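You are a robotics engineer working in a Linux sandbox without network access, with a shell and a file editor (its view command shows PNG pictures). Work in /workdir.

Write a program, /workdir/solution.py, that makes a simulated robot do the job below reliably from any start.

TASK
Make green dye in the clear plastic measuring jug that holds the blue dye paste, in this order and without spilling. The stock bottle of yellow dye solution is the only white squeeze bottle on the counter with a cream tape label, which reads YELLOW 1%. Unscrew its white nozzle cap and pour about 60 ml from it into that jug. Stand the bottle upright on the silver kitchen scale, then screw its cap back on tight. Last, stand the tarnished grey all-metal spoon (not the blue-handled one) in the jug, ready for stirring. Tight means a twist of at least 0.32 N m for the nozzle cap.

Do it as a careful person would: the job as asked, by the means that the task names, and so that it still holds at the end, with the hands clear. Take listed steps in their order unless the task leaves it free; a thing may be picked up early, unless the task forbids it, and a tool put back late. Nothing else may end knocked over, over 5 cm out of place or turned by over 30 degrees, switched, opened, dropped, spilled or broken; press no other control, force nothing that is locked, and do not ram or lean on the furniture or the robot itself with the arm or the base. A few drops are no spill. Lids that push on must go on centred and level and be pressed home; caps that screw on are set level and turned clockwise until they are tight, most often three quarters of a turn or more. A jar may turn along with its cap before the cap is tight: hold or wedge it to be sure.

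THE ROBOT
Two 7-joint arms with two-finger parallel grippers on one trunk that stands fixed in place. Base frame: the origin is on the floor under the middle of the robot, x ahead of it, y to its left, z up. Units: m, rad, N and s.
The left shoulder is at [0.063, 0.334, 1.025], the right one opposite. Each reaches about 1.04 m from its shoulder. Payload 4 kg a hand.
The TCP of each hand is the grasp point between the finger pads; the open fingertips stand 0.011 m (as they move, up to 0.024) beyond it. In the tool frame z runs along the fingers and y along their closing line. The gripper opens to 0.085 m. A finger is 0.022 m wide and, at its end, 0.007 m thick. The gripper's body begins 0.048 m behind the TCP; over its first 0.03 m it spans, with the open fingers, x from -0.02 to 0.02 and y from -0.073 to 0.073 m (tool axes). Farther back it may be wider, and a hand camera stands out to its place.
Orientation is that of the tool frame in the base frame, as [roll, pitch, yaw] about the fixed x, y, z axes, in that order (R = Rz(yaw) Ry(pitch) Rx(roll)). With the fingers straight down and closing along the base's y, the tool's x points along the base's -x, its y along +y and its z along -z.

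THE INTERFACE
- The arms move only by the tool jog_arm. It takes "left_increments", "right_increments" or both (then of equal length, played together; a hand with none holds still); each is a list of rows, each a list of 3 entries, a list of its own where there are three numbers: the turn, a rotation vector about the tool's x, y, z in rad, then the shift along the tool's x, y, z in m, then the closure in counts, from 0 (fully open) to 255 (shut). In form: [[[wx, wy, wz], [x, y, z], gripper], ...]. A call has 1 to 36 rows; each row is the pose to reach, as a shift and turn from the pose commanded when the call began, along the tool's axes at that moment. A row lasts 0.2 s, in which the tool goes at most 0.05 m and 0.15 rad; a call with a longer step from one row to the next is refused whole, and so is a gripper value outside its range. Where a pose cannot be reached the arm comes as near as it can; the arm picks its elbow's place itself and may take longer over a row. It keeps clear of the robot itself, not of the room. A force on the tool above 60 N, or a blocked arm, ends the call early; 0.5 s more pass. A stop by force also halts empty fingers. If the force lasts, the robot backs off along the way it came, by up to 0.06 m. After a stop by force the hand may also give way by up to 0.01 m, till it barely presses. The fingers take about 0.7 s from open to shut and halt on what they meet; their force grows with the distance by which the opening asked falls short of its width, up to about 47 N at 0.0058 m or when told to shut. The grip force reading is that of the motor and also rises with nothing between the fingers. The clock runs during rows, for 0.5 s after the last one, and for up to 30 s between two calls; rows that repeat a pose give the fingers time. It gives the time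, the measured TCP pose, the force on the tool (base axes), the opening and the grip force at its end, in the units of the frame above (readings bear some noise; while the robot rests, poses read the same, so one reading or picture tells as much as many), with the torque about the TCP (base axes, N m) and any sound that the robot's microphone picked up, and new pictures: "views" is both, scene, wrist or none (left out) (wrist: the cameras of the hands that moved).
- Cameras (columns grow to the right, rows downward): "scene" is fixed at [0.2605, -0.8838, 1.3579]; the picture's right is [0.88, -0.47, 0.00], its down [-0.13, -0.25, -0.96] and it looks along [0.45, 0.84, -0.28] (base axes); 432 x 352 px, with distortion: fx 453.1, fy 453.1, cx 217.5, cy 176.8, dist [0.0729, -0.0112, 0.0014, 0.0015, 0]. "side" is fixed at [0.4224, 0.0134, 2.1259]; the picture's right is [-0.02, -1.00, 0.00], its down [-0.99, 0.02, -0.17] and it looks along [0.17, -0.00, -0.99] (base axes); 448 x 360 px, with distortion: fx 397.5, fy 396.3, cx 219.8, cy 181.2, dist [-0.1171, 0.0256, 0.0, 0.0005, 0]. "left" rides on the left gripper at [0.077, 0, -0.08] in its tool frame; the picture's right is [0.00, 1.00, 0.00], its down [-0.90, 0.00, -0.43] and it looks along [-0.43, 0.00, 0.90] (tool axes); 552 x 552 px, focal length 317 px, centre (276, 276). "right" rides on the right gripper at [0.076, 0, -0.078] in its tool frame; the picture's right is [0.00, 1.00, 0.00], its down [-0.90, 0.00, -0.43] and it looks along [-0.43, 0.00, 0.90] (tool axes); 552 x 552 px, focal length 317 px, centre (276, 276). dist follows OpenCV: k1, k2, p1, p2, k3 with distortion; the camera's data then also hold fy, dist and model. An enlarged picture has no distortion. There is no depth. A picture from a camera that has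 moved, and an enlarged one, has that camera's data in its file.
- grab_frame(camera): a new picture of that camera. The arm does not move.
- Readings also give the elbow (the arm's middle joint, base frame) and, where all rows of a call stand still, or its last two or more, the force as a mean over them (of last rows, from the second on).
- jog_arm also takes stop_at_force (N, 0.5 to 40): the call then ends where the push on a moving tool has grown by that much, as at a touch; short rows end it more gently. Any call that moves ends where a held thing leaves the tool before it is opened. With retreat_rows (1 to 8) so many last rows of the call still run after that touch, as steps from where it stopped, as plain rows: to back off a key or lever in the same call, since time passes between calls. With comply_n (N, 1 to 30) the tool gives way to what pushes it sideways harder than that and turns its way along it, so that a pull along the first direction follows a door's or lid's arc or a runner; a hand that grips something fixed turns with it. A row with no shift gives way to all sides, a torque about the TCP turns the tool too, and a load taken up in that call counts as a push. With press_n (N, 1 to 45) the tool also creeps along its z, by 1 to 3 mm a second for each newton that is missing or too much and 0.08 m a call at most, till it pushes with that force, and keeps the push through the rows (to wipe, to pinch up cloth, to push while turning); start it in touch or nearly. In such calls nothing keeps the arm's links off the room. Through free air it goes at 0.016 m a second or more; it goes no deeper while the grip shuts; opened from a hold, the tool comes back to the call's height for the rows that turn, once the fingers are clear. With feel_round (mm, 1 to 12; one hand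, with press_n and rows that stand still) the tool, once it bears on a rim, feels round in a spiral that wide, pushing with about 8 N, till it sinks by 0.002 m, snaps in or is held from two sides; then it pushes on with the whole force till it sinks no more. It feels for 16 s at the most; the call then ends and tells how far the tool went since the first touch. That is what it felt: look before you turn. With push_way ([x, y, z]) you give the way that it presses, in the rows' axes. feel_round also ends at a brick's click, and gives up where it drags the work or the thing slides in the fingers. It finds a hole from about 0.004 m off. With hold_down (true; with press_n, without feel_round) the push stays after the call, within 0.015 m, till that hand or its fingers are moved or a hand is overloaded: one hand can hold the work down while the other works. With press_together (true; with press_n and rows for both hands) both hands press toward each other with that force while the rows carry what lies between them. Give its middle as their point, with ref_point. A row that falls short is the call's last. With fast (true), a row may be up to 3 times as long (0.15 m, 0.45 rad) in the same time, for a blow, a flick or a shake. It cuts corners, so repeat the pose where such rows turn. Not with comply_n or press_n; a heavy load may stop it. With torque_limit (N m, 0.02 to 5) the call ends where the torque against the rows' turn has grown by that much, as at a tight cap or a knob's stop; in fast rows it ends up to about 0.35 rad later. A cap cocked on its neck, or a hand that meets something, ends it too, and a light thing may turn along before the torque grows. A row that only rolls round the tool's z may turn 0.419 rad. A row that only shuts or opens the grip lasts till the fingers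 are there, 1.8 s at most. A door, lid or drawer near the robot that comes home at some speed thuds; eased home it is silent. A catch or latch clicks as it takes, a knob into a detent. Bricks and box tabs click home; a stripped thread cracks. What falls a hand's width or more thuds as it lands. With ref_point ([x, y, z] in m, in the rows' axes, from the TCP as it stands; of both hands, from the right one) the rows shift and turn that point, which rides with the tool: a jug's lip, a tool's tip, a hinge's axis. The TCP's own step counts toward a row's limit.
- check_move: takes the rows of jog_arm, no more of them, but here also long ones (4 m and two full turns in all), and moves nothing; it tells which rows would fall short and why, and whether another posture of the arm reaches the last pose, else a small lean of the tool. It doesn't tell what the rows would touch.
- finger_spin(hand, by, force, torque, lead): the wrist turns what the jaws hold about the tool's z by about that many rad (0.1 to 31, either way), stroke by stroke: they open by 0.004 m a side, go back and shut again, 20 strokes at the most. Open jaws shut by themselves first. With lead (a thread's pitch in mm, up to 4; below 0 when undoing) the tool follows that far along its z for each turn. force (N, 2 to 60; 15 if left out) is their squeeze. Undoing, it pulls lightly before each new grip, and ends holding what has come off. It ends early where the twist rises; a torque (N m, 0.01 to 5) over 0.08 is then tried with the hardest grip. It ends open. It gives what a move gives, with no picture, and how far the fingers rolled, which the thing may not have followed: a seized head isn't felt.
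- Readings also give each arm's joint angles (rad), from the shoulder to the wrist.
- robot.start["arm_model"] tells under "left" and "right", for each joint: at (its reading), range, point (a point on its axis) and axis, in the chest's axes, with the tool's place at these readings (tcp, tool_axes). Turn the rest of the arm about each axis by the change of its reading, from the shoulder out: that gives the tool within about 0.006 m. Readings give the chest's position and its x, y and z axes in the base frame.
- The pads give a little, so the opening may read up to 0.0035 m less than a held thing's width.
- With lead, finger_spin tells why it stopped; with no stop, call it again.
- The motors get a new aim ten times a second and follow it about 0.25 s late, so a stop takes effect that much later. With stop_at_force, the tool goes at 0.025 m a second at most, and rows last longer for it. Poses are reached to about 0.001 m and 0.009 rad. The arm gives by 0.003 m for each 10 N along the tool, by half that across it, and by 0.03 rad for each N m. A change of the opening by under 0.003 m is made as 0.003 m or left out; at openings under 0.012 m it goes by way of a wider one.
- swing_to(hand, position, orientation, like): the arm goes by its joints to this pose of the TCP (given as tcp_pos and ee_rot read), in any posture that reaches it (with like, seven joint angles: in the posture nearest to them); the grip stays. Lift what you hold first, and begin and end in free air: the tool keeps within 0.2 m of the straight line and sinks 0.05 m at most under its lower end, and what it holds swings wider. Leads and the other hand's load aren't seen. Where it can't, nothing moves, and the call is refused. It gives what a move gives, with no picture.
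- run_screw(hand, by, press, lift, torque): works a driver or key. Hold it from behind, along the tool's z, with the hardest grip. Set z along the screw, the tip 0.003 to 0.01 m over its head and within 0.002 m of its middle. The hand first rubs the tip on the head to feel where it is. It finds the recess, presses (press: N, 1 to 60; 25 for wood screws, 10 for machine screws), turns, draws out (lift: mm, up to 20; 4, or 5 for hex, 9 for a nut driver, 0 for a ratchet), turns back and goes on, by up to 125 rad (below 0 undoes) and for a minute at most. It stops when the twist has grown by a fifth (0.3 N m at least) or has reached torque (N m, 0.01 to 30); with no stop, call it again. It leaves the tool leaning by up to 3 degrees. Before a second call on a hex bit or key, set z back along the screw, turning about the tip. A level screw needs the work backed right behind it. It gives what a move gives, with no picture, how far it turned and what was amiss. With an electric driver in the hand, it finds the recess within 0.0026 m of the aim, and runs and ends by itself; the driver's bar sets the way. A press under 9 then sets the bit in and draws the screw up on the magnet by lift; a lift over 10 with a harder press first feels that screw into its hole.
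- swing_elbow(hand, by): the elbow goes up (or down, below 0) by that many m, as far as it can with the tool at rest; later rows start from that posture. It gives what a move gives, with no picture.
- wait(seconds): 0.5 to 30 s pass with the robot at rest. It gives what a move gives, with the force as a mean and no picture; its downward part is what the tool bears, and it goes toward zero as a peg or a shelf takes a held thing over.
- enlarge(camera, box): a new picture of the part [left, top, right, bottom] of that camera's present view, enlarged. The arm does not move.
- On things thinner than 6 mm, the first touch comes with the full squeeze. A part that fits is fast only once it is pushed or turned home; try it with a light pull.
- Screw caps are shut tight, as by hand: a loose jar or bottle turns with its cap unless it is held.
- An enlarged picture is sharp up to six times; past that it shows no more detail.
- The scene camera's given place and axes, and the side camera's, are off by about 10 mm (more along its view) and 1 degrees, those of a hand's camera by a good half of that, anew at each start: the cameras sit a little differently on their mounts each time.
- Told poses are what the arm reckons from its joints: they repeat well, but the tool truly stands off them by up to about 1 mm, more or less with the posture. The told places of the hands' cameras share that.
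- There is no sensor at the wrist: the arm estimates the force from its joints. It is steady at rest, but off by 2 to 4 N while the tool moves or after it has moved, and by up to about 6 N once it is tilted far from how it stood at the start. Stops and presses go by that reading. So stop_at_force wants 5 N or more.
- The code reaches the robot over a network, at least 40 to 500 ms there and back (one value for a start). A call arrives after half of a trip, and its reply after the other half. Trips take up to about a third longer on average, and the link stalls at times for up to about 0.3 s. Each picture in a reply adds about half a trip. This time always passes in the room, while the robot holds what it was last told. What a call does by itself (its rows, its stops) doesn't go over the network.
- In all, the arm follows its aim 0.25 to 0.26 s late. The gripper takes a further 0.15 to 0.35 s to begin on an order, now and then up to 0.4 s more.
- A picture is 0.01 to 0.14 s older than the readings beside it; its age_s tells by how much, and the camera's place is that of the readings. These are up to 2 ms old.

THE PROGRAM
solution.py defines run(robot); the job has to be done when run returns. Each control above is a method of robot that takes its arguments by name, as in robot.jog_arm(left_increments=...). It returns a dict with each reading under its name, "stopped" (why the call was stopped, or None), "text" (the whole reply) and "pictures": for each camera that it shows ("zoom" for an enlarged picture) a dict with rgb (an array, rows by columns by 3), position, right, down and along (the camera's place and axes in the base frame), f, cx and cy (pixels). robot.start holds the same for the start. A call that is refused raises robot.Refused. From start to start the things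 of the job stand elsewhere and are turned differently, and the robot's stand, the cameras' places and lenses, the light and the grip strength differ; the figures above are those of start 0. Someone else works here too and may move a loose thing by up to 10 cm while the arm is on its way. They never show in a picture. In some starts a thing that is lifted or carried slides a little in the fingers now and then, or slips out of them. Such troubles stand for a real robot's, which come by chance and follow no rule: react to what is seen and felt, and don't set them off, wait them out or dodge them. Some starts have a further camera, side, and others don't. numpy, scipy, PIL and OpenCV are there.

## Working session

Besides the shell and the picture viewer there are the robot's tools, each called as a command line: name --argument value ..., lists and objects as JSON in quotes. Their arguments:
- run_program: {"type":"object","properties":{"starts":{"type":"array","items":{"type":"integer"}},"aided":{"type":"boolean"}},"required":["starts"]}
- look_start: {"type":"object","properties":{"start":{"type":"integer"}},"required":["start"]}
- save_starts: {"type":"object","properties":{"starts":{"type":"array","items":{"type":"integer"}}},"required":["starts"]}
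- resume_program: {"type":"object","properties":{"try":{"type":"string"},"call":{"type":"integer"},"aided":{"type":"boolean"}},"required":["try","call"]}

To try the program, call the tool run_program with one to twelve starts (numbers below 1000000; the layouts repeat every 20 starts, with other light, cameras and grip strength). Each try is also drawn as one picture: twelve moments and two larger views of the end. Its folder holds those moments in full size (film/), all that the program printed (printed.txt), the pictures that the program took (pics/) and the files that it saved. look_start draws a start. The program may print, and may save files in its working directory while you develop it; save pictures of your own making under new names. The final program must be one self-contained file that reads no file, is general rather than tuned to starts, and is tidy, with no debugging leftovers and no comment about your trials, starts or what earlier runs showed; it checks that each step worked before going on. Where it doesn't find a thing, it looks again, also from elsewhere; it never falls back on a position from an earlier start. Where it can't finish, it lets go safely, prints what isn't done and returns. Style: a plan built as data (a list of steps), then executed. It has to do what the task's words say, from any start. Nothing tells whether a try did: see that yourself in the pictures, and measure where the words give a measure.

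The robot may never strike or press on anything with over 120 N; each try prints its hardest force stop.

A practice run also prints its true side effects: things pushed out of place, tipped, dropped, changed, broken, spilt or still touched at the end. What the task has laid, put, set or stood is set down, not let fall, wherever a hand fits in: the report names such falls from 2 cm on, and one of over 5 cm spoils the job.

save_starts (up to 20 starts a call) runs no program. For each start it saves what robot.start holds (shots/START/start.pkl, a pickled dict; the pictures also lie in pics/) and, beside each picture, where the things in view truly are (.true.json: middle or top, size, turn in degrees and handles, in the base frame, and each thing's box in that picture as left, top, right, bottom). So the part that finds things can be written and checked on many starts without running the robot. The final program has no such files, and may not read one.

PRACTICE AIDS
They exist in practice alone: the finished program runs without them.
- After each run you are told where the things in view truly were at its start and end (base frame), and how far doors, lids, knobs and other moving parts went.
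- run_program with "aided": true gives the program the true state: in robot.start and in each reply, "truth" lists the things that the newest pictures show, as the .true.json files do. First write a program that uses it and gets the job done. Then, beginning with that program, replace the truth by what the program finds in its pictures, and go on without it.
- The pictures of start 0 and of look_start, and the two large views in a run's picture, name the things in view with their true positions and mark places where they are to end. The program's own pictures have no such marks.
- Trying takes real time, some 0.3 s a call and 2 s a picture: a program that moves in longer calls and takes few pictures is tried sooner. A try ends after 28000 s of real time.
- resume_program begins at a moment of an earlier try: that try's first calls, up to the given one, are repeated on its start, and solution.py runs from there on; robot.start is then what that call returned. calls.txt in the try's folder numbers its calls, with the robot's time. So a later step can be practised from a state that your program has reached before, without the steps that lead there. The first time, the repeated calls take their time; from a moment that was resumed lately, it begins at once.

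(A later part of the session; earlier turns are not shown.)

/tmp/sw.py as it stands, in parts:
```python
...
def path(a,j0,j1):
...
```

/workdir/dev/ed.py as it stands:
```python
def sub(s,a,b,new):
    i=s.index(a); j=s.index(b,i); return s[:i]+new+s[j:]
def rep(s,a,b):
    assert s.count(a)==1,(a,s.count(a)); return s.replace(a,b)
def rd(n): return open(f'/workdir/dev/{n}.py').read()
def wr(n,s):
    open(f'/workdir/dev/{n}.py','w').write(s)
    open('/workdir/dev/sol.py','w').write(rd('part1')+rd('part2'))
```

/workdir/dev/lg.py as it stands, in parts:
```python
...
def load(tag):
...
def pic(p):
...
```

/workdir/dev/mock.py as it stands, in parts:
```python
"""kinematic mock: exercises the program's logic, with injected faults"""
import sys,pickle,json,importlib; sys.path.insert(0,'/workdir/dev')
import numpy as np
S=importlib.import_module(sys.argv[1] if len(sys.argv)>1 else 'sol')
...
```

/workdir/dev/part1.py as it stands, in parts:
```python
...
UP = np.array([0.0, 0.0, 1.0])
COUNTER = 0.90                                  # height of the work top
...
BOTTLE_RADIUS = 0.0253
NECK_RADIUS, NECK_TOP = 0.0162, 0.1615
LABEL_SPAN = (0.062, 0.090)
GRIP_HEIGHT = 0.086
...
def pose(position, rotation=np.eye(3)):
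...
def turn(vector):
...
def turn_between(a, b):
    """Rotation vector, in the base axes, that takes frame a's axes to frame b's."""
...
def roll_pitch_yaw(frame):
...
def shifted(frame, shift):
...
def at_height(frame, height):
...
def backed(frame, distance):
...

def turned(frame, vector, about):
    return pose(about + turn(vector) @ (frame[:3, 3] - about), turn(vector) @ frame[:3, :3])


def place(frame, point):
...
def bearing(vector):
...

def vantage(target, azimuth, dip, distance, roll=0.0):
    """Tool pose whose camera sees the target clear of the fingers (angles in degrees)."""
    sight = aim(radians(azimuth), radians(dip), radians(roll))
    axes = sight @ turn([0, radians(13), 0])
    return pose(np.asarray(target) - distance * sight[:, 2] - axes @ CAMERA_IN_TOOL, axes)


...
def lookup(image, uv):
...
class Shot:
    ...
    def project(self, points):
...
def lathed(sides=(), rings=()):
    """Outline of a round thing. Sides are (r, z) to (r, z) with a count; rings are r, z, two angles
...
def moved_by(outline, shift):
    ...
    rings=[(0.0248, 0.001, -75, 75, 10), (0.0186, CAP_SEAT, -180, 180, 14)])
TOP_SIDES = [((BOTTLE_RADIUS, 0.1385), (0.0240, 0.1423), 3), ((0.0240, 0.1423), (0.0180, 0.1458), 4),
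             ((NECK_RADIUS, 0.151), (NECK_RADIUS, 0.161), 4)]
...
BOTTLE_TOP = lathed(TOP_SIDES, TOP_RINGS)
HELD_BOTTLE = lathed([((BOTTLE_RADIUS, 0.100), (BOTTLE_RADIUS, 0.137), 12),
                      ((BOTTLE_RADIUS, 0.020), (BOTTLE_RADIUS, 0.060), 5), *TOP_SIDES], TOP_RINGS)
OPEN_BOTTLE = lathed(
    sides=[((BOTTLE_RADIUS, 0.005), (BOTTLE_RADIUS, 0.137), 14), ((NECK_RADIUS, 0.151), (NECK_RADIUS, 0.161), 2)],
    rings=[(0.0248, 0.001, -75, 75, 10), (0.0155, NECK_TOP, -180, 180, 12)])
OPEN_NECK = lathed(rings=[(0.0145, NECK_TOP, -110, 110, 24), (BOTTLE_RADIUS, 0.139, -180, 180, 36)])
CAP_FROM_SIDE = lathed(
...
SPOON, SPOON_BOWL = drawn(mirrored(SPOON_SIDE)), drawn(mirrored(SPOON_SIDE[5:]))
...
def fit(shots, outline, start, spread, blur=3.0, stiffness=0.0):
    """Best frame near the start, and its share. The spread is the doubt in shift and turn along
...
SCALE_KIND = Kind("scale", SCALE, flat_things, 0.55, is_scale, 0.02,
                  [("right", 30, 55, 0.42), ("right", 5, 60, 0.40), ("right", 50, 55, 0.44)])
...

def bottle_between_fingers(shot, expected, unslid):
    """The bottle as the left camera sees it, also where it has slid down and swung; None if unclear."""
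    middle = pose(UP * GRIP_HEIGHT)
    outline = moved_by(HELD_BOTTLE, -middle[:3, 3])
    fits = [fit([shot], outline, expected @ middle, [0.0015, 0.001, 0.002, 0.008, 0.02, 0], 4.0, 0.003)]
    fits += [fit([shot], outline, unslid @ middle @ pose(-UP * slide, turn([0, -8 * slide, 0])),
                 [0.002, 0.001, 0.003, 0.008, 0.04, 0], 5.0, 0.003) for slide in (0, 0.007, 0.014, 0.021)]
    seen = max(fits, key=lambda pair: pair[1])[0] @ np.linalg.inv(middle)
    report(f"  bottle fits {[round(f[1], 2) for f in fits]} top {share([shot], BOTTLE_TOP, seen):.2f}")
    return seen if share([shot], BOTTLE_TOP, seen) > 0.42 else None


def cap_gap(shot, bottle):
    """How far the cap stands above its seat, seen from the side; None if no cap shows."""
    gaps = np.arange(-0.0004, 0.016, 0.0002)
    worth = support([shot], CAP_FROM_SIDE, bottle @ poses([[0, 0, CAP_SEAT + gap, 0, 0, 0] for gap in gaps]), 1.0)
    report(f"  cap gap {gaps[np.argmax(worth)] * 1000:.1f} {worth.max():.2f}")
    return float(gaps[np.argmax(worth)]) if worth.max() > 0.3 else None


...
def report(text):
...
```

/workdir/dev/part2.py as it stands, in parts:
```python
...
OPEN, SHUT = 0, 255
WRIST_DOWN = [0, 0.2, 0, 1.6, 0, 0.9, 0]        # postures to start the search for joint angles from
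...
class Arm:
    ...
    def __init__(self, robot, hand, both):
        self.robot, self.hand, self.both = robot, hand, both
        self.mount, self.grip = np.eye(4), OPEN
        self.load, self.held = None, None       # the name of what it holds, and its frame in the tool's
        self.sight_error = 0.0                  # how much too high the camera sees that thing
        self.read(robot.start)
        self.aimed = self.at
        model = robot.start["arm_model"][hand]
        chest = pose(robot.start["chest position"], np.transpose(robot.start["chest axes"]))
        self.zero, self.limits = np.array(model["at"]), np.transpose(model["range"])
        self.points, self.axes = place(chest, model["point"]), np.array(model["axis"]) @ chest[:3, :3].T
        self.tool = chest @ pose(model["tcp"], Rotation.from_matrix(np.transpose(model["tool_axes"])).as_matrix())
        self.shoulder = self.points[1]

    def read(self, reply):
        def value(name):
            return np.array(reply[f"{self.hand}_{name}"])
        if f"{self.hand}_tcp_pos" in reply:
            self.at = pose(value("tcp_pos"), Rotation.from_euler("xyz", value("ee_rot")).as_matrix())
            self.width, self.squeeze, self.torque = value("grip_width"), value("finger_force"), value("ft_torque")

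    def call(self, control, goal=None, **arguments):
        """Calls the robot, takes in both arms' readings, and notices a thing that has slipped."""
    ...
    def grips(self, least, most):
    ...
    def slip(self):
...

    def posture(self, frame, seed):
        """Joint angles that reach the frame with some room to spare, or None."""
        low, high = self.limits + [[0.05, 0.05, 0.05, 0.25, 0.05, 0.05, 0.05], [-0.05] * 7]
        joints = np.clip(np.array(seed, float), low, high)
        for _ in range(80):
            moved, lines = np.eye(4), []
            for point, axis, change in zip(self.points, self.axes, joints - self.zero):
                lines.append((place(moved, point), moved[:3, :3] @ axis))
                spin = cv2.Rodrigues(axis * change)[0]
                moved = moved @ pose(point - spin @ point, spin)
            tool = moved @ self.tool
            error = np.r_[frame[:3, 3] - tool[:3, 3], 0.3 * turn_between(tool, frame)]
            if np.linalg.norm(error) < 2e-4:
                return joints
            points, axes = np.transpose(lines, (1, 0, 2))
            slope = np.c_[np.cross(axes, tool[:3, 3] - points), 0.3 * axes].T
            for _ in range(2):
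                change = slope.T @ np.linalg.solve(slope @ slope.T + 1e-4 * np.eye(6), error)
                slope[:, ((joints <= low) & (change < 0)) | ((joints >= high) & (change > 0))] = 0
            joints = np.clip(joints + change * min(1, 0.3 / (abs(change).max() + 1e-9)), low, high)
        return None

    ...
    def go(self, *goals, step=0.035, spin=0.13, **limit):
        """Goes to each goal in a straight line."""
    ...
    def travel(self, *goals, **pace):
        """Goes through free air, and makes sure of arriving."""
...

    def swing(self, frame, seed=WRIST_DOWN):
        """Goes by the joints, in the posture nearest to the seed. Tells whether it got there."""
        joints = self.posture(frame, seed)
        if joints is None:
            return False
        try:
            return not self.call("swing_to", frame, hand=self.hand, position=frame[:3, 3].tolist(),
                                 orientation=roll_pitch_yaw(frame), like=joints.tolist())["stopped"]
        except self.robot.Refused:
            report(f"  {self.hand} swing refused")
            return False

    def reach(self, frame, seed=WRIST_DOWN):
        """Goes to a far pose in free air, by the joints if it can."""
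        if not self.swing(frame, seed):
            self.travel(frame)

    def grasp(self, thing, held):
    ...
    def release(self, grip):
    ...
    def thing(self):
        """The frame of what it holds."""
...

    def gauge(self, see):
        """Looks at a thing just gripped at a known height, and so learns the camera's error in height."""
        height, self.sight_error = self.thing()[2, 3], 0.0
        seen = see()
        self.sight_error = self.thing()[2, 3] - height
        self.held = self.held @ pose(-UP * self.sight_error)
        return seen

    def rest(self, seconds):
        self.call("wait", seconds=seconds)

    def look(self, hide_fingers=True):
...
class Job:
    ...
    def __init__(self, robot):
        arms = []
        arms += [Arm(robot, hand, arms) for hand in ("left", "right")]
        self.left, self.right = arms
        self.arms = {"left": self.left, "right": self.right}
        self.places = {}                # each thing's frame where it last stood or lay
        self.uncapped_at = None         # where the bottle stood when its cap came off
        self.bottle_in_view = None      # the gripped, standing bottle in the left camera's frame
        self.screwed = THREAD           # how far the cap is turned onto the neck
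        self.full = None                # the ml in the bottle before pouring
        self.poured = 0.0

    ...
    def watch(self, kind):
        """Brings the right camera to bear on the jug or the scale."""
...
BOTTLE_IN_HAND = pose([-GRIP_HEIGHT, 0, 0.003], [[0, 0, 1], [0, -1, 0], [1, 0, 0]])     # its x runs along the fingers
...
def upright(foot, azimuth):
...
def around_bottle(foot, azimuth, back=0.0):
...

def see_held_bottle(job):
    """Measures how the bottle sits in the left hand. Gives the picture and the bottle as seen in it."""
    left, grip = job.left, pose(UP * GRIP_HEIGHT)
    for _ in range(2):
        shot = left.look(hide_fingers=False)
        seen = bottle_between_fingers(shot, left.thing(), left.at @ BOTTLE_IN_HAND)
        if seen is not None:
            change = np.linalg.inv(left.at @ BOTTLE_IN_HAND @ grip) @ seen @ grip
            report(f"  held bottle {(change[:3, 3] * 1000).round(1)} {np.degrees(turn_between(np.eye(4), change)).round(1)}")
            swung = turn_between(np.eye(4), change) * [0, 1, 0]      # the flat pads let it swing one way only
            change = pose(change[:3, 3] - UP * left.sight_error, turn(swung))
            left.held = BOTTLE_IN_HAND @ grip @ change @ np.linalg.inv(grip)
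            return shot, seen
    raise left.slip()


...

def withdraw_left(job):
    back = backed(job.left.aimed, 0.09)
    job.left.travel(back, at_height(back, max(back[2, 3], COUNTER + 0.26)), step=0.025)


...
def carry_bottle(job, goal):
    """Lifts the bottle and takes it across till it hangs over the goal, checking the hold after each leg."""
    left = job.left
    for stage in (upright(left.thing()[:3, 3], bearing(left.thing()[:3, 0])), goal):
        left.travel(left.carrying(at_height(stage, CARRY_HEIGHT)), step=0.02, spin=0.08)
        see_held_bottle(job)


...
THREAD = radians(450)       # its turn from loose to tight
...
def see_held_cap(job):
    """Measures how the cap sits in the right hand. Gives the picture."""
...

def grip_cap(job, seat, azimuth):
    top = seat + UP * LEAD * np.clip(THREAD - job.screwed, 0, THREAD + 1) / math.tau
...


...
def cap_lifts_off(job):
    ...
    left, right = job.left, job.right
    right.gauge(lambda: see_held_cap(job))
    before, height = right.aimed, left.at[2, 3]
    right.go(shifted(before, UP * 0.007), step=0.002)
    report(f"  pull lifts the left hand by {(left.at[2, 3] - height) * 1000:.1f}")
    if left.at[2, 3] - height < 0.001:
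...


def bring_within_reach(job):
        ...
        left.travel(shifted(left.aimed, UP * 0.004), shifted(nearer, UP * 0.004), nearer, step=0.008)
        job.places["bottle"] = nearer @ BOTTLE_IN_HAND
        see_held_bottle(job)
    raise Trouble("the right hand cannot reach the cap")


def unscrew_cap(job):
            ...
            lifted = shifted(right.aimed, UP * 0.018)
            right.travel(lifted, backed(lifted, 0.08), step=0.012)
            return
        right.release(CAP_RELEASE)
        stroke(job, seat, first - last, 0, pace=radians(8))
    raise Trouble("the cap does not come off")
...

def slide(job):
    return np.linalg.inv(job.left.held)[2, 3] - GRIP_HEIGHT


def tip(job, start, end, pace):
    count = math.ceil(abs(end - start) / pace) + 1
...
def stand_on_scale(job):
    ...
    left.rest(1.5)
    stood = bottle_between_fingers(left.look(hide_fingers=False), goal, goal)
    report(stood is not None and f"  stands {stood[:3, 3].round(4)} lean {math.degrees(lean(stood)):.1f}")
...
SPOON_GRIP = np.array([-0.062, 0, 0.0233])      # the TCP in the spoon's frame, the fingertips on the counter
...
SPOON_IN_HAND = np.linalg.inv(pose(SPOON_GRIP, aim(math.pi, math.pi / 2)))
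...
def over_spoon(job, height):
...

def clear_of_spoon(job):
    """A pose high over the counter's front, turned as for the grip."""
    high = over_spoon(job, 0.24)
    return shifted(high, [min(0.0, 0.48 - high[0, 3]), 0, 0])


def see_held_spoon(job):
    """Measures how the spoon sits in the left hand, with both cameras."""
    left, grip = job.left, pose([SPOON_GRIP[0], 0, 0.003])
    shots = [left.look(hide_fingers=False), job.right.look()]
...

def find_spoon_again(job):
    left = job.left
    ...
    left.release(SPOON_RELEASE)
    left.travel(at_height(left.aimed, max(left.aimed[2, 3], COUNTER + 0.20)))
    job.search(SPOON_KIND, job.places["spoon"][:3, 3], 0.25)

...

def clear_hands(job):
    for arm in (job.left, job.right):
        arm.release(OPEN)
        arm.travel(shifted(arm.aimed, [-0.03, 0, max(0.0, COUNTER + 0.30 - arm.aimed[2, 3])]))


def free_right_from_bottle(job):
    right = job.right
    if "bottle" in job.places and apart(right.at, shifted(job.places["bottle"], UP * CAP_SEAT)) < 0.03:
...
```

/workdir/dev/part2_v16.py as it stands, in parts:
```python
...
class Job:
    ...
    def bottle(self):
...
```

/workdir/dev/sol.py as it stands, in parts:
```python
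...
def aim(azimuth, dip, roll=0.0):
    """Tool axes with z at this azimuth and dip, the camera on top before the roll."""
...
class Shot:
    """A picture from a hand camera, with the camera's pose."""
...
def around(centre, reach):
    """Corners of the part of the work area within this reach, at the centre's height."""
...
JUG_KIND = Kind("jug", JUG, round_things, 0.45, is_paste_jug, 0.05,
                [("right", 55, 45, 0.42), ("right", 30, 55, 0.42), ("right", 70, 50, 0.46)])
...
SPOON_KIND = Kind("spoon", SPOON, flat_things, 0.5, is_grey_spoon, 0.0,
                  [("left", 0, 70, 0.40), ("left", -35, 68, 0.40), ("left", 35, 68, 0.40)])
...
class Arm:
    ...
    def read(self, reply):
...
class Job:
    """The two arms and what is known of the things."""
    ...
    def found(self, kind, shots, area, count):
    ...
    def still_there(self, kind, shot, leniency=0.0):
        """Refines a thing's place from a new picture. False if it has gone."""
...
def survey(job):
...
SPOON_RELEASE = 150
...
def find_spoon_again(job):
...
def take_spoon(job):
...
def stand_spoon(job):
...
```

View /workdir/m.png

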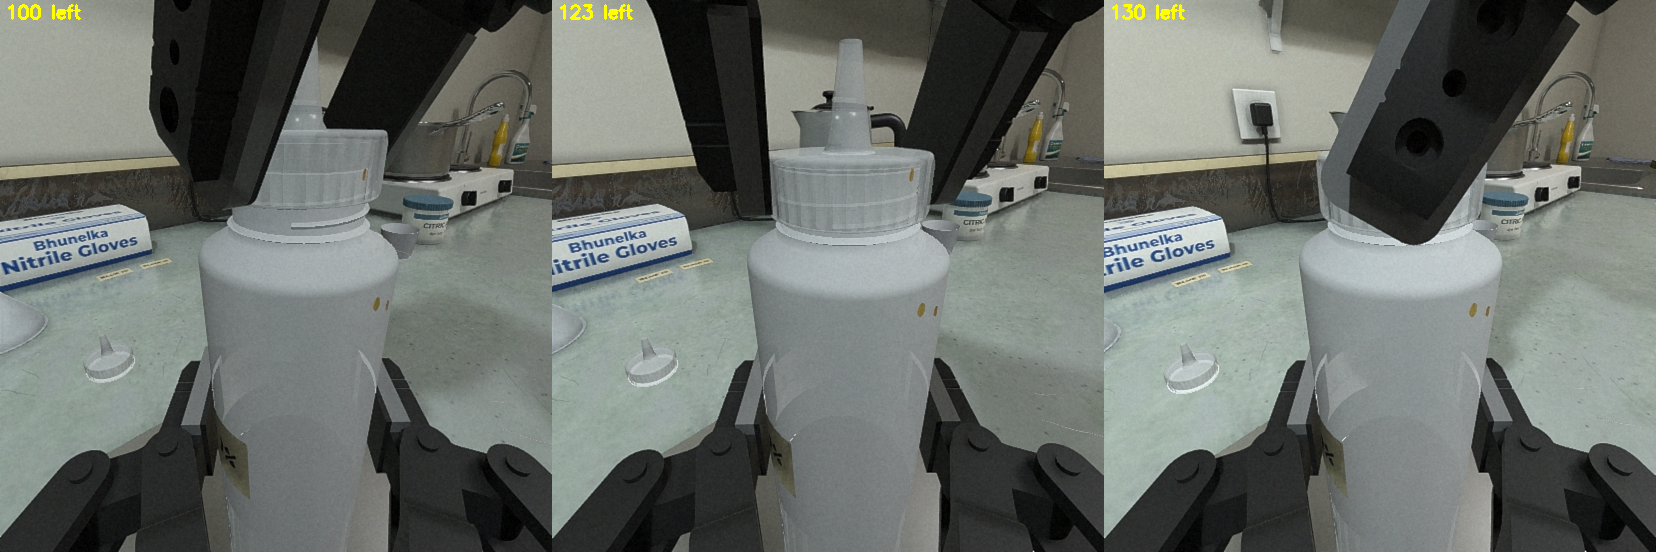

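```bash
cd /workdir/dev; cp part1.py part1_v18.py; cp part2.py part2_v18.py; cat > /tmp/e1.py <<'EOF'
import sys; sys.path.insert(0,'/workdir/dev')
from ed import *
s=rd('part1')
s=sub(s,'TOP_SIDES = [','OPEN_BOTTLE = lathed(','''HELD_BOTTLE = lathed(
    sides=[((BOTTLE_RADIUS, 0.020), (BOTTLE_RADIUS, 0.060), 5), ((BOTTLE_RADIUS, 0.100), (BOTTLE_RADIUS, 0.137), 12),
           ((BOTTLE_RADIUS, 0.1385), (0.0240, 0.1423), 3), ((0.0240, 0.1423), (0.0180, 0.1458), 4),
           ((NECK_RADIUS, 0.151), (NECK_RADIUS, 0.161), 4)],
    rings=[(NECK_RADIUS, NECK_TOP, -75, 75, 10), (NECK_RADIUS, NECK_TOP, 105, 255, 10), (0.0177, 0.1484, -75, 75, 8)])
''')
s=sub(s,'def bottle_between_fingers','def cap_gap','''def with_marks(shot, bottle):
    """The held bottle's outline, with the clearest edges that this picture shows on its label and its neck."""
    grey = cv2.GaussianBlur(shot.rgb.mean(2), (0, 0), 0.8)
    slopes = np.dstack([cv2.Sobel(grey, -1, dx, 1 - dx) / 8 for dx in (1, 0)])
    angles = bearing(place(np.linalg.inv(bottle), shot.pose[:3, 3])) + np.radians(np.arange(-54, 55, 6))
    marks = []
    for low, high, least, count in ((LABEL_SPAN[0] - 0.004, LABEL_SPAN[1] + 0.004, 8, 30), (0.136, 0.1625, 1.5, 80)):
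        angle, z = np.meshgrid(angles, np.arange(low, high, 0.0002))
        radius = np.interp(z, [0.1385, 0.1423, 0.1458, 0.150], [BOTTLE_RADIUS, 0.024, 0.018, NECK_RADIUS])
        points = np.dstack([radius * np.cos(angle), radius * np.sin(angle), z])
        slope = lookup(slopes, shot.project(place(bottle, points)))
        steep = abs(slope[..., 1])
        crests = zip(*np.nonzero((steep >= cv2.dilate(steep, np.ones((7, 1)))) & (steep > least)))
        marks += [(points[cell], np.array([-slope[cell][1], slope[cell][0], 0]) @ shot.pose[:3, :3].T @ bottle[:3, :3])
                  for cell in sorted(crests, key=lambda cell: -steep[cell])[:count]]
    marks = np.float32(marks).reshape(-1, 2, 3).swapaxes(0, 1)
    return lambda eyes: [np.hstack([own, np.tile(more, (len(eyes), 1, 1))]) for own, more in zip(HELD_BOTTLE(eyes), marks)]


def fit_at(shots, outline, start, point, spread, blur):
    """Like fit, for a thing that turns about this point of it."""
    frame, part = fit(shots, moved_by(outline, -point), start @ pose(point), spread, blur, 0.003)
    return frame @ pose(-point), part


def bottle_between_fingers(shot, outline, expected, unslid):
    """The bottle as the left camera sees it, also where it has slid down and swung; None if unclear."""
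    grip = UP * GRIP_HEIGHT
    starts = [unslid @ turned(pose(-UP * slide), [0, -min(6 * slide, 0.1), 0], grip)
              for slide in (0, 0.005, 0.010, 0.015, 0.020, 0.027, 0.035)]
    fits = [fit_at([shot], outline, start, grip, [0.002, 0.001, 0.002, 0.008, 0.03, 0.03], 3.0)
            for start in [expected, *starts]]
    seen, part = max(fits, key=lambda pair: pair[1])
    report(f"  bottle fits {[round(f[1], 2) for f in fits]}")
    return seen if part > 0.43 else None


''')
s=rep(s,"gaps = np.arange(-0.0004, 0.016, 0.0002)","gaps = np.arange(-0.0004, 0.012, 0.0002)")
wr('part1',s)

s=rd('part2')
s=rep(s,'''        self.load, self.held = None, None       # the name of what it holds, and its frame in the tool's
''','''        self.load, self.held = None, None       # the name of what it holds, and its frame in the tool's
''')
s=rep(s,'''value("finger_force"), value("ft_torque")
''','''value("finger_force"), value("ft_torque")
            self.joints = value("joint angles")
''')
s=sub(s,'    def posture(self','            error = np.r_','''    def chain(self, joints):
        """The tool's pose at these joint angles, and a point and the direction of each joint's axis."""
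        moved, lines = np.eye(4), []
        for point, axis, change in zip(self.points, self.axes, joints - self.zero):
            lines.append((place(moved, point), moved[:3, :3] @ axis))
            spin = cv2.Rodrigues(axis * change)[0]
            moved = moved @ pose(point - spin @ point, spin)
        return moved @ self.tool, *np.transpose(lines, (1, 0, 2))

    def posture(self, frame, seed):
        """Joint angles that reach the frame with some room to spare, or None."""
        low, high = self.limits + [[0.05, 0.05, 0.05, 0.25, 0.05, 0.05, 0.05], [-0.05] * 7]
        joints = np.clip(np.array(seed, float), low, high)
        for _ in range(80):
            tool, points, axes = self.chain(joints)
''')
s=rep(s,'''            points, axes = np.transpose(lines, (1, 0, 2))
''','')
s=sub(s,'    def swing(self','    def reach(self','''    def swing(self, frame, seed=WRIST_DOWN, splits=2):
        """Goes by the joints, in the posture nearest to the seed, in halves if need be. Tells whether it got there."""
        joints = self.posture(frame, seed)
        if joints is None:
            return False
        try:
            return not self.call("swing_to", frame, hand=self.hand, position=frame[:3, 3].tolist(),
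                                 orientation=roll_pitch_yaw(frame), like=joints.tolist())["stopped"]
        except self.robot.Refused as refusal:
            report(f"  {self.hand} swing refused {refusal}")
            between = (self.joints + joints) / 2
            halfway = pose((self.at[:3, 3] + frame[:3, 3]) / 2 + UP * 0.04, self.chain(between)[0][:3, :3])
            return splits > 0 and self.swing(halfway, between, splits - 1) and self.swing(frame, joints, splits - 1)

''')
s=sub(s,'    def gauge(self','    def rest(self','')
s=rep(s,'''        self.screwed = THREAD ''','''        self.bottle_outline = HELD_BOTTLE
        self.screwed = THREAD ''')
s=sub(s,'def see_held_bottle','def withdraw_left','''def note_held_bottle(job, seen):
    left, grip = job.left, pose(UP * GRIP_HEIGHT)
    change = np.linalg.inv(left.at @ BOTTLE_IN_HAND @ grip) @ seen @ grip
    report(f"  held bottle {(change[:3, 3] * 1000).round(1)} {np.degrees(turn_between(np.eye(4), change)).round(1)}")
    swung = turn_between(np.eye(4), change) * [0, 1, 0]      # the flat pads let it swing one way only
    left.held = BOTTLE_IN_HAND @ grip @ pose(change[:3, 3] - UP * left.sight_error, turn(swung)) @ np.linalg.inv(grip)


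def study_bottle(job):
    """Looks at the gripped bottle while it stands, to learn its marks and the camera's error in height."""
    left = job.left
    shot, height = left.look(hide_fingers=False), job.places["bottle"][2, 3]
    seen, part = fit_at([shot], HELD_BOTTLE, at_height(left.thing(), height), UP * GRIP_HEIGHT,
                        [0.0015, 0.001, 0.001, 0.008, 0.012, 0], 3.0)
    report(f"  standing bottle {part:.2f}")
    left.sight_error = seen[2, 3] - height
    note_held_bottle(job, seen)
    job.bottle_in_view, job.bottle_outline = np.linalg.inv(shot.pose) @ seen, with_marks(shot, seen)


def see_held_bottle(job):
    """Measures how the lifted bottle sits in the left hand. Gives the picture and the bottle as seen in it."""
    left = job.left
    for _ in range(2):
        shot = left.look(hide_fingers=False)
        seen = bottle_between_fingers(shot, job.bottle_outline, left.thing(), left.at @ BOTTLE_IN_HAND)
        if seen is not None:
            note_held_bottle(job, seen)
            if slide(job) < 0.02:
                return shot, seen
    raise left.slip()


def slide(job):
    """How far the bottle has slid down in the fingers."""
    return np.linalg.inv(job.left.held)[2, 3] - GRIP_HEIGHT


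def close_on_bottle(job, azimuth):
    left, foot = job.left, job.places["bottle"][:3, 3]
    job.places["bottle"] = upright(foot, azimuth)
    left.go(around_bottle(foot, azimuth), step=0.012)
    left.grasp("bottle", BOTTLE_IN_HAND)
    study_bottle(job)


''')
s=rep(s,'''def slide(job):
    return np.linalg.inv(job.left.held)[2, 3] - GRIP_HEIGHT


''','')
s=rep(s,'''step=0.02, spin=0.08)
            left.travel(at_height(home''','''step=0.02, spin=0.08)
            job.watch(SCALE_KIND)
            left.travel(at_height(home''')
s=rep(s,'''    right.gauge(lambda: see_held_cap(job))
    before, height = right.aimed, left.at[2, 3]
''','''    gauge_cap(job)
    before, height = right.aimed, left.at[2, 3]
''')
s=rep(s,'''def grip_cap(job''','''def gauge_cap(job):
    """Looks at the cap, gripped at a known height, and so learns the camera's error in height."""
    right = job.right
    height, right.sight_error = right.thing()[2, 3], 0.0
    see_held_cap(job)
    right.sight_error = right.thing()[2, 3] - height
    right.held = right.held @ pose(-UP * right.sight_error)


def grip_cap(job''')
s=rep(s,'''        job.places["bottle"] = nearer @ BOTTLE_IN_HAND
        see_held_bottle(job)
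''','''        job.places["bottle"] = nearer @ BOTTLE_IN_HAND
        study_bottle(job)
''')
s=rep(s,'''            right.travel(lifted, backed(lifted, 0.08), step=0.012)
            return
''','''            right.travel(lifted, backed(lifted, 0.08), step=0.012)
            study_bottle(job)
            return
''')
s=rep(s,'bottle_between_fingers(left.look(hide_fingers=False), goal, goal)','bottle_between_fingers(left.look(hide_fingers=False), job.bottle_outline, goal, goal)')
s=sub(s,'''    left, grip = job.left, pose([SPOON_GRIP[0], 0, 0.003])''','def find_spoon_again','''    left, grip = job.left, np.array([SPOON_GRIP[0], 0, 0.005])
    shots, spread = [left.look(hide_fingers=False), job.right.look()], np.array([0.004, 0.001, 0.002, 0.05, 0.06, 0.02])
    fits = [fit_at(shots, SPOON, left.thing(), grip, spread * doubt, 4.0 * doubt ** 0.5) for doubt in (1.0, 2.5)]
    seen, part = max(fits, key=lambda pair: pair[1])
    report(f"  held spoon {((place(np.linalg.inv(left.at @ SPOON_IN_HAND) @ seen, grip) - grip) * 1000).round(1)} {np.degrees(turn_between(np.eye(4), np.linalg.inv(left.at @ SPOON_IN_HAND) @ seen)).round(1)} {fits[0][1]:.2f} {fits[1][1]:.2f} width {left.width}")
    if part > 0.4:
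        left.held = np.linalg.inv(left.at) @ seen


''')
s=rep(s,'''def clear_of_spoon(job):
    """A pose high over the counter's front, turned as for the grip."""
    high = over_spoon(job, 0.24)
    return shifted(high, [min(0.0, 0.48 - high[0, 3]), 0, 0])
''','''def clear_of_spoon(job):
    return drawn_in(over_spoon(job, 0.0))
''')
s=rep(s,'''    left.travel(at_height(left.aimed, max(left.aimed[2, 3], COUNTER + 0.20)))
''','''    left.go(backed(left.aimed, 0.09), drawn_in(backed(left.aimed, 0.09)))
''')
s=rep(s,'''def vantage(''' ,'''def vantage(''') if False else s
s=sub(s,'def clear_hands','def free_right_from_bottle','''def clear_hands(job):
    for arm in (job.left, job.right):
        if not arm.grips(0.004, 0.07):
            arm.release(OPEN)
        arm.go(at_height(arm.aimed, max(arm.aimed[2, 3], COUNTER + 0.22)), drawn_in(arm.aimed))


''')
wr('part2',s)
s=rd('part1')
s=rep(s,'''def turned(frame''','''def drawn_in(frame):
    """The frame moved to high over the counter's front edge."""
    x, y, z = frame[:3, 3]
    return pose([min(x, 0.48), y, max(z, COUNTER + 0.28)], frame[:3, :3])


def turned(frame''')
wr('part1',s)
EOF
python /tmp/e1.py; cat mock.py
```

```text
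"""kinematic mock: exercises the program's logic, with injected faults"""
import sys,pickle,json,importlib; sys.path.insert(0,'/workdir/dev')
import numpy as np
S=importlib.import_module(sys.argv[1] if len(sys.argv)>1 else 'sol')
from scipy.spatial.transform import Rotation
class Refused(Exception): pass
class Mock:
    Refused=Refused
    def __init__(s,n,fault=None):
        s.start=pickle.load(open(f'/workdir/shots/{n}/start.pkl','rb')); s.fault=fault; s.n=0
        s.T={h:S.pose(s.start[h+'_tcp_pos'],Rotation.from_euler('xyz',s.start[h+'_ee_rot']).as_matrix()) for h in('left','right')}
        s.g={'left':0,'right':0}; s.w={'left':.085,'right':.085}; s.f={'left':0,'right':0}; s.turn=0
        t={x['name']:x for x in json.load(open(f'/workdir/shots/{n}/pics/000_scene.true.json'))['things']}; P=lambda p:np.r_[p[:2],.9]
        s.places={'bottle':S.pose(P(t['dye stock bottle']['centre'])),'jug':S.upright(P(t['mixing jug']['top']),np.radians(-149)),'scale':S.pose(P(t['kitchen scale pan']['top'])),'spoon':S.upright(P(t['tarnished spoon']['centre']),np.radians(t['tarnished spoon']['yaw']))}
    def reply(s,stopped=None):
        s.n+=1; r={'stopped':stopped}
        if s.fault and s.fault(s): s.fault=None
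        for h,T in s.T.items(): r.update({h+'_tcp_pos':T[:3,3],h+'_ee_rot':S.roll_pitch_yaw(T),h+'_grip_width':s.w[h],h+'_finger_force':s.f[h],h+'_ft_torque':[0,0,0]})
        return r
    def jog_arm(s,views=None,torque_limit=None,stop_at_force=None,**k):
        (key,rows),=k.items(); h=key.split('_')[0]; assert 1<=len(rows)<=36
        T0=prev=s.T[h]
        for w,p,g in rows:
            T=T0@S.pose(p,S.turn(w)); assert S.apart(T,prev)<=.05 and np.linalg.norm(S.turn_between(prev,T))<=.15,(S.apart(T,prev),S.turn_between(prev,T))
            if torque_limit: s.turn-=S.turn_between(prev,T)[2]
            prev=s.T[h]=T
            if torque_limit and s.turn>np.radians(400): return s.reply('torque')
            if stop_at_force and T[2,3]<1.0035 and T[0,3]>.6 and T[1,3]<-.28: return s.reply('force')
        if g!=s.g[h]:
            s.g[h]=g; s.f[h]=40*(g==255); s.w[h]=.085*(1-g/255) if g<255 else .038 if h=='right' else .017 if T[2,2]<-.9 else .05
        return s.reply()
    def swing_to(s,hand,position,orientation,like):
        s.T[hand]=S.pose(position,Rotation.from_euler('xyz',orientation).as_matrix()); return s.reply()
    def wait(s,seconds): return s.reply()
class FS:
    pose=np.eye(4)
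S.Arm.look=lambda self,hide_fingers=True:FS()
S.fit=lambda shots,o,start,*a:(start,.9)
S.share=lambda *a:.9
S.calibrate=lambda shots:({'left':np.eye(4),'right':np.eye(4)},100)
S.spout_turned=lambda shots,f:f
S.Kind.among=lambda self,*a:R.places[self.name]
S.cap_gap=lambda *a:GAP[0]
S.seen_volume=lambda shot,b,lo,hi:150 if lo==100 else 90
S.report=lambda t:None
GAP=[0.0]; cur=['']; out=[]
def pr(t): cur[0]=t; out.append(t)
S.print=pr
def slip(step,hand,cond,w=0.0,f=1):
    def fault(s):
        if cur[0].startswith(step) and s.g[hand]==255 and cond(s.T[hand]): s.w[hand]=w; s.f[hand]=f; return True
    return fault
def fail(step,after):
    c=[0]
    def fault(s):
        c[0]+=cur[0].startswith(step)
        if c[0]>after: s.fault=None; raise Refused('test')
    return fault
cases={'plain':None,'bottle out':slip('pour','left',lambda T:T[2,3]>1.05),'bottle neck':slip('pour','left',lambda T:abs(T[2,1])>.5,.034,40),
 'cap':slip('unscrew','right',lambda T:T[2,3]>1.12),'cap2':slip('screw','right',lambda T:T[2,3]<1.1),'spoon':slip('pick','left',lambda T:T[2,3]>1.0),'spoon2':slip('stand the spoon','left',lambda T:True)}
for st,n in (('find',3),('take hold',4),('unscrew',6),('pour',8),('stand the bottle',4),('screw',2),('screw',12),('stand the spoon',4)): cases[f'fail {st} {n}']=fail(st,n)
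for name,f in cases.items():
    R=Mock(3,f); out.clear(); S.run(R)
    print(name,R.n,'|',' / '.join(o[:22] for o in out if name!='plain' and (o.startswith(('stopped','while','not','done','set the','look for')))) ,{h:T[:3,3].round(2).tolist() for h,T in R.T.items()},R.g)
```

```bash
cd /workdir/dev; python - <<'EOF'
s=open('mock.py').read()
s=s.replace("h+'_ft_torque':[0,0,0]}","h+'_ft_torque':[0,0,0],h+'_joint angles':S.WRIST_DOWN}")
s=s.replace("S.share=lambda *a:.9","S.share=lambda *a:.9\nS.with_marks=lambda *a:None")
open('mock.py','w').write(s)
EOF
python mock.py | cut -c1-250; cat > /tmp/hb6.py <<'EOF'
import sys,pickle; sys.path.insert(0,'/workdir/dev')
from lg import *
from sol import *
H=pickle.load(open('/tmp/hb.pkl','rb')); E=[]
for o in H:
    if abs(o['c'][0]+0.005)<0.0015 and o['T'][2,3]<1.006:
        shot=Shot(pic(o['pic']),'left',o['mount'],False); u=o['T']@BOTTLE_IN_HAND
        seen,p=fit_at([shot],HELD_BOTTLE,u,UP*GRIP_HEIGHT,[0.0015,0.001,0.001,0.008,0.012,0],3.0)
        ch=np.linalg.inv(u@pose(UP*GRIP_HEIGHT))@seen@pose(UP*GRIP_HEIGHT)
        n=len(with_marks(shot,seen)(np.float32([[.1,0,.15]]))[0][0])
        E.append((o['tag'],o['call'],o['capped'],round(ch[2,3]*1000,1),round(ch[0,3]*1000,1),round(p,2),n))
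for c in (True,False):
    z=np.array([e[3] for e in E if e[2]==c]); print(c,len(z),z.mean(),z.std(),z.min(),z.max(),min(e[5] for e in E if e[2]==c))
print([e for e in E if abs(e[3])>1.5 or e[5]<.5])
EOF
python /tmp/hb6.py
```

```text
plain 117 |  {'left': [0.48, 0.03, 1.18], 'right': [0.4, -0.24, 1.18]} {'left': 0, 'right': 0}
bottle out 127 | stopped: the bottle ha / set the bottle down / done, with about 60 ml {'left': [0.48, 0.03, 1.18], 'right': [0.4, -0.24, 1.18]} {'left': 0, 'right': 0}
bottle neck 135 | stopped: the bottle ha / set the bottle down / done, with about 60 ml {'left': [0.48, 0.03, 1.18], 'right': [0.4, -0.24, 1.18]} {'left': 0, 'right': 0}
cap 126 | stopped: the cap has s / look for the cap / done, with about 60 ml {'left': [0.48, 0.03, 1.18], 'right': [0.4, -0.24, 1.18]} {'left': 0, 'right': 0}
cap2 130 | stopped: the cap has s / look for the cap / done, with about 60 ml {'left': [0.48, 0.03, 1.18], 'right': [0.4, -0.24, 1.18]} {'left': 0, 'right': 0}
spoon 128 | stopped: the spoon has / look for the spoon / done, with about 60 ml {'left': [0.48, 0.03, 1.18], 'right': [0.4, -0.24, 1.18]} {'left': 0, 'right': 0}
spoon2 129 | stopped: the spoon has / look for the spoon / done, with about 60 ml {'left': [0.48, 0.03, 1.18], 'right': [0.4, -0.24, 1.18]} {'left': 0, 'right': 0}
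fail find 3 119 | done, with about 60 ml {'left': [0.48, 0.03, 1.18], 'right': [0.4, -0.24, 1.18]} {'left': 0, 'right': 0}
fail take hold 4 22 | stopped: test / not done: take hold of {'left': [0.45, -0.18, 1.18], 'right': [0.45, -0.47, 1.18]} {'left': 0, 'right': 0}
fail unscrew 6 32 | stopped: test / not done: unscrew its  {'left': [0.48, -0.19, 1.18], 'right': [0.48, -0.25, 1.18]} {'left': 0, 'right': 0}
fail pour 8 69 | stopped: test / not done: pour 60 ml i {'left': [0.42, 0.35, 1.25], 'right': [0.48, -0.35, 1.18]} {'left': 0, 'right': 0}
fail stand the bottle 4 76 | stopped: test / not done: stand the bo {'left': [0.42, 0.35, 1.25], 'right': [0.48, -0.35, 1.18]} {'left': 0, 'right': 0}
fail screw 2 79 | stopped: test / not done: screw its ca {'left': [0.42, 0.35, 1.25], 'right': [0.48, -0.18, 1.18]} {'left': 0, 'right': 0}
fail screw 12 86 | stopped: test / not done: screw its ca {'left': [0.48, -0.29, 1.18], 'right': [0.48, -0.31, 1.2]} {'left': 0, 'right': 0}
fail stand the spoon 4 120 | stopped: test / not done: stand the sp {'left': [0.4, 0.38, 1.18], 'right': [0.4, -0.24, 1.18]} {'left': 0, 'right': 0}
True 165 -0.21393939393939393 0.8767638132391719 -1.9 1.9 0.48
False 37 -0.21621621621621623 0.7235473848445675 -1.5 1.9 0.6
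[('015_start2', 29, np.True_, np.float64(-1.7), np.float64(-0.6), 0.74, 164), ('015_start2', 128, np.True_, np.float64(-1.9), np.float64(-0.5), 0.79, 164), ('015_start2', 134, np.True_, np.float64(-1.6), np.float64(-0.4), 0.63, 164), ('016_start8', 29, np.True_, np.float64(1.7), np.float64(-1.6), 0.55, 192), ('016_start8', 88, np.False_, np.float64(1.9), np.float64(-0.7), 0.74, 187), ('016_start8', 95, np.True_, np.float64(1.8), np.float64(-0.5), 0.68, 187), ('016_start8', 97, np.True_, np.float64(1.9), np.float64(-0.5), 0.69, 188), ('016_start8', 103, np.True_, np.float64(1.8), np.float64(-0.4), 0.7, 191), ('016_start8', 109, np.True_, np.float64(1.8), np.float64(-0.4), 0.67, 189), ('016_start8', 122, np.True_, np.float64(1.7), np.float64(-0.4), 0.7, 188), ('018_start23', 100, np.True_, np.float64(-0.9), np.float64(-0.6), 0.49, 176), ('018_start23', 130, np.True_, np.float64(-1.1), np.float64(-1.2), 0.48, 173)]
```

```bash
cd /workdir/dev; python - <<'EOF'
from ed import *
s=rd('part2')
s=sub(s,'def clear_hands','def free_right_from_bottle','''def clear_hands(job):
    """Takes each hand up and to its own side. A hand that could not set its load down keeps it."""
    for arm, side in ((job.left, (0.10, 1.0)), (job.right, (-1.0, -0.25))):
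        if not arm.grips(0.004, 0.07):
            arm.release(OPEN)
        high = drawn_in(arm.aimed)
        arm.go(at_height(arm.aimed, max(arm.aimed[2, 3], COUNTER + 0.22)),
               shifted(high, [0, np.clip(high[1, 3], *side) - high[1, 3], 0]))


''')
wr('part2',s)
EOF
cat > exp2.py <<'EOF'
import sol,numpy as np
from sol import *
def setgrip(x):
    sol.SPOON_GRIP=np.array([x,0,0.0233]); sol.SPOON_IN_HAND=np.linalg.inv(pose(sol.SPOON_GRIP,aim(math.pi,math.pi/2)))
def main(robot):
    job=Job(robot); survey(job); left=job.left
    job.watch(JUG_KIND)
    setgrip(-0.045); left.reach(clear_of_spoon(job))
    for x,dz in ((-0.045,0),(-0.035,0),(-0.035,0.002),(-0.045,0.002),(-0.035,0.0035),(-0.045,0.003)):
        setgrip(x); left.grip=110
        left.travel(over_spoon(job,0.08))
        if not job.still_there(SPOON_KIND,left.look(False),0.1):
            job.found(SPOON_KIND,[left.look(False)],around(job.places['spoon'][:3,3],0.08),4)
        left.travel(over_spoon(job,0.03)); job.still_there(SPOON_KIND,left.look(False),0.1)
        left.grip=SPOON_RELEASE
        left.go(over_spoon(job,0.012),step=0.006); left.go(over_spoon(job,dz),step=0.003)
        z0=left.at[2,3]
        try:
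            left.grasp('spoon',sol.SPOON_IN_HAND); z1=left.at[2,3]; w=left.width
            left.go(over_spoon(job,0.03),step=0.005)
            left.go(over_spoon(job,dz+0.001),step=0.005)
            sol.report(f'  TRIAL {x} {dz} ok z {z0} {z1} w {w} {left.width} F {left.squeeze}')
        except Slipped:
            sol.report(f'  TRIAL {x} {dz} FAIL z {z0} {left.at[2,3]} w {left.width}')
        left.release(SPOON_RELEASE)
    left.go(over_spoon(job,0.08))
    if not job.still_there(SPOON_KIND,left.look(False),0.1): find_spoon_again(job)
    left.go(clear_of_spoon(job))
    setgrip(-0.040)
    take_spoon(job); stand_spoon(job); clear_hands(job)
EOF
cat > ../solution.py <<'EOF'
import sys; sys.path.insert(0,'/workdir/dev')
import wrap,exp2
def run(robot): wrap.run(robot,exp2.main,quiet=True)
EOF
python mock.py | cut -c1-250 | tail -7; python -c "import exp2"
```

```text
fail take hold 4 22 | stopped: test / not done: take hold of {'left': [0.45, 0.1, 1.18], 'right': [0.45, -0.47, 1.18]} {'left': 0, 'right': 0}
fail unscrew 6 32 | stopped: test / not done: unscrew its  {'left': [0.48, 0.1, 1.18], 'right': [0.48, -0.25, 1.18]} {'left': 0, 'right': 0}
fail pour 8 69 | stopped: test / not done: pour 60 ml i {'left': [0.42, 0.35, 1.25], 'right': [0.48, -0.35, 1.18]} {'left': 0, 'right': 0}
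fail stand the bottle 4 76 | stopped: test / not done: stand the bo {'left': [0.42, 0.35, 1.25], 'right': [0.48, -0.35, 1.18]} {'left': 0, 'right': 0}
fail screw 2 79 | stopped: test / not done: screw its ca {'left': [0.42, 0.35, 1.25], 'right': [0.48, -0.25, 1.18]} {'left': 0, 'right': 0}
fail screw 12 86 | stopped: test / not done: screw its ca {'left': [0.48, 0.1, 1.18], 'right': [0.48, -0.31, 1.2]} {'left': 0, 'right': 0}
fail stand the spoon 4 120 | stopped: test / not done: stand the sp {'left': [0.4, 0.38, 1.18], 'right': [0.4, -0.25, 1.18]} {'left': 0, 'right': 0}
```

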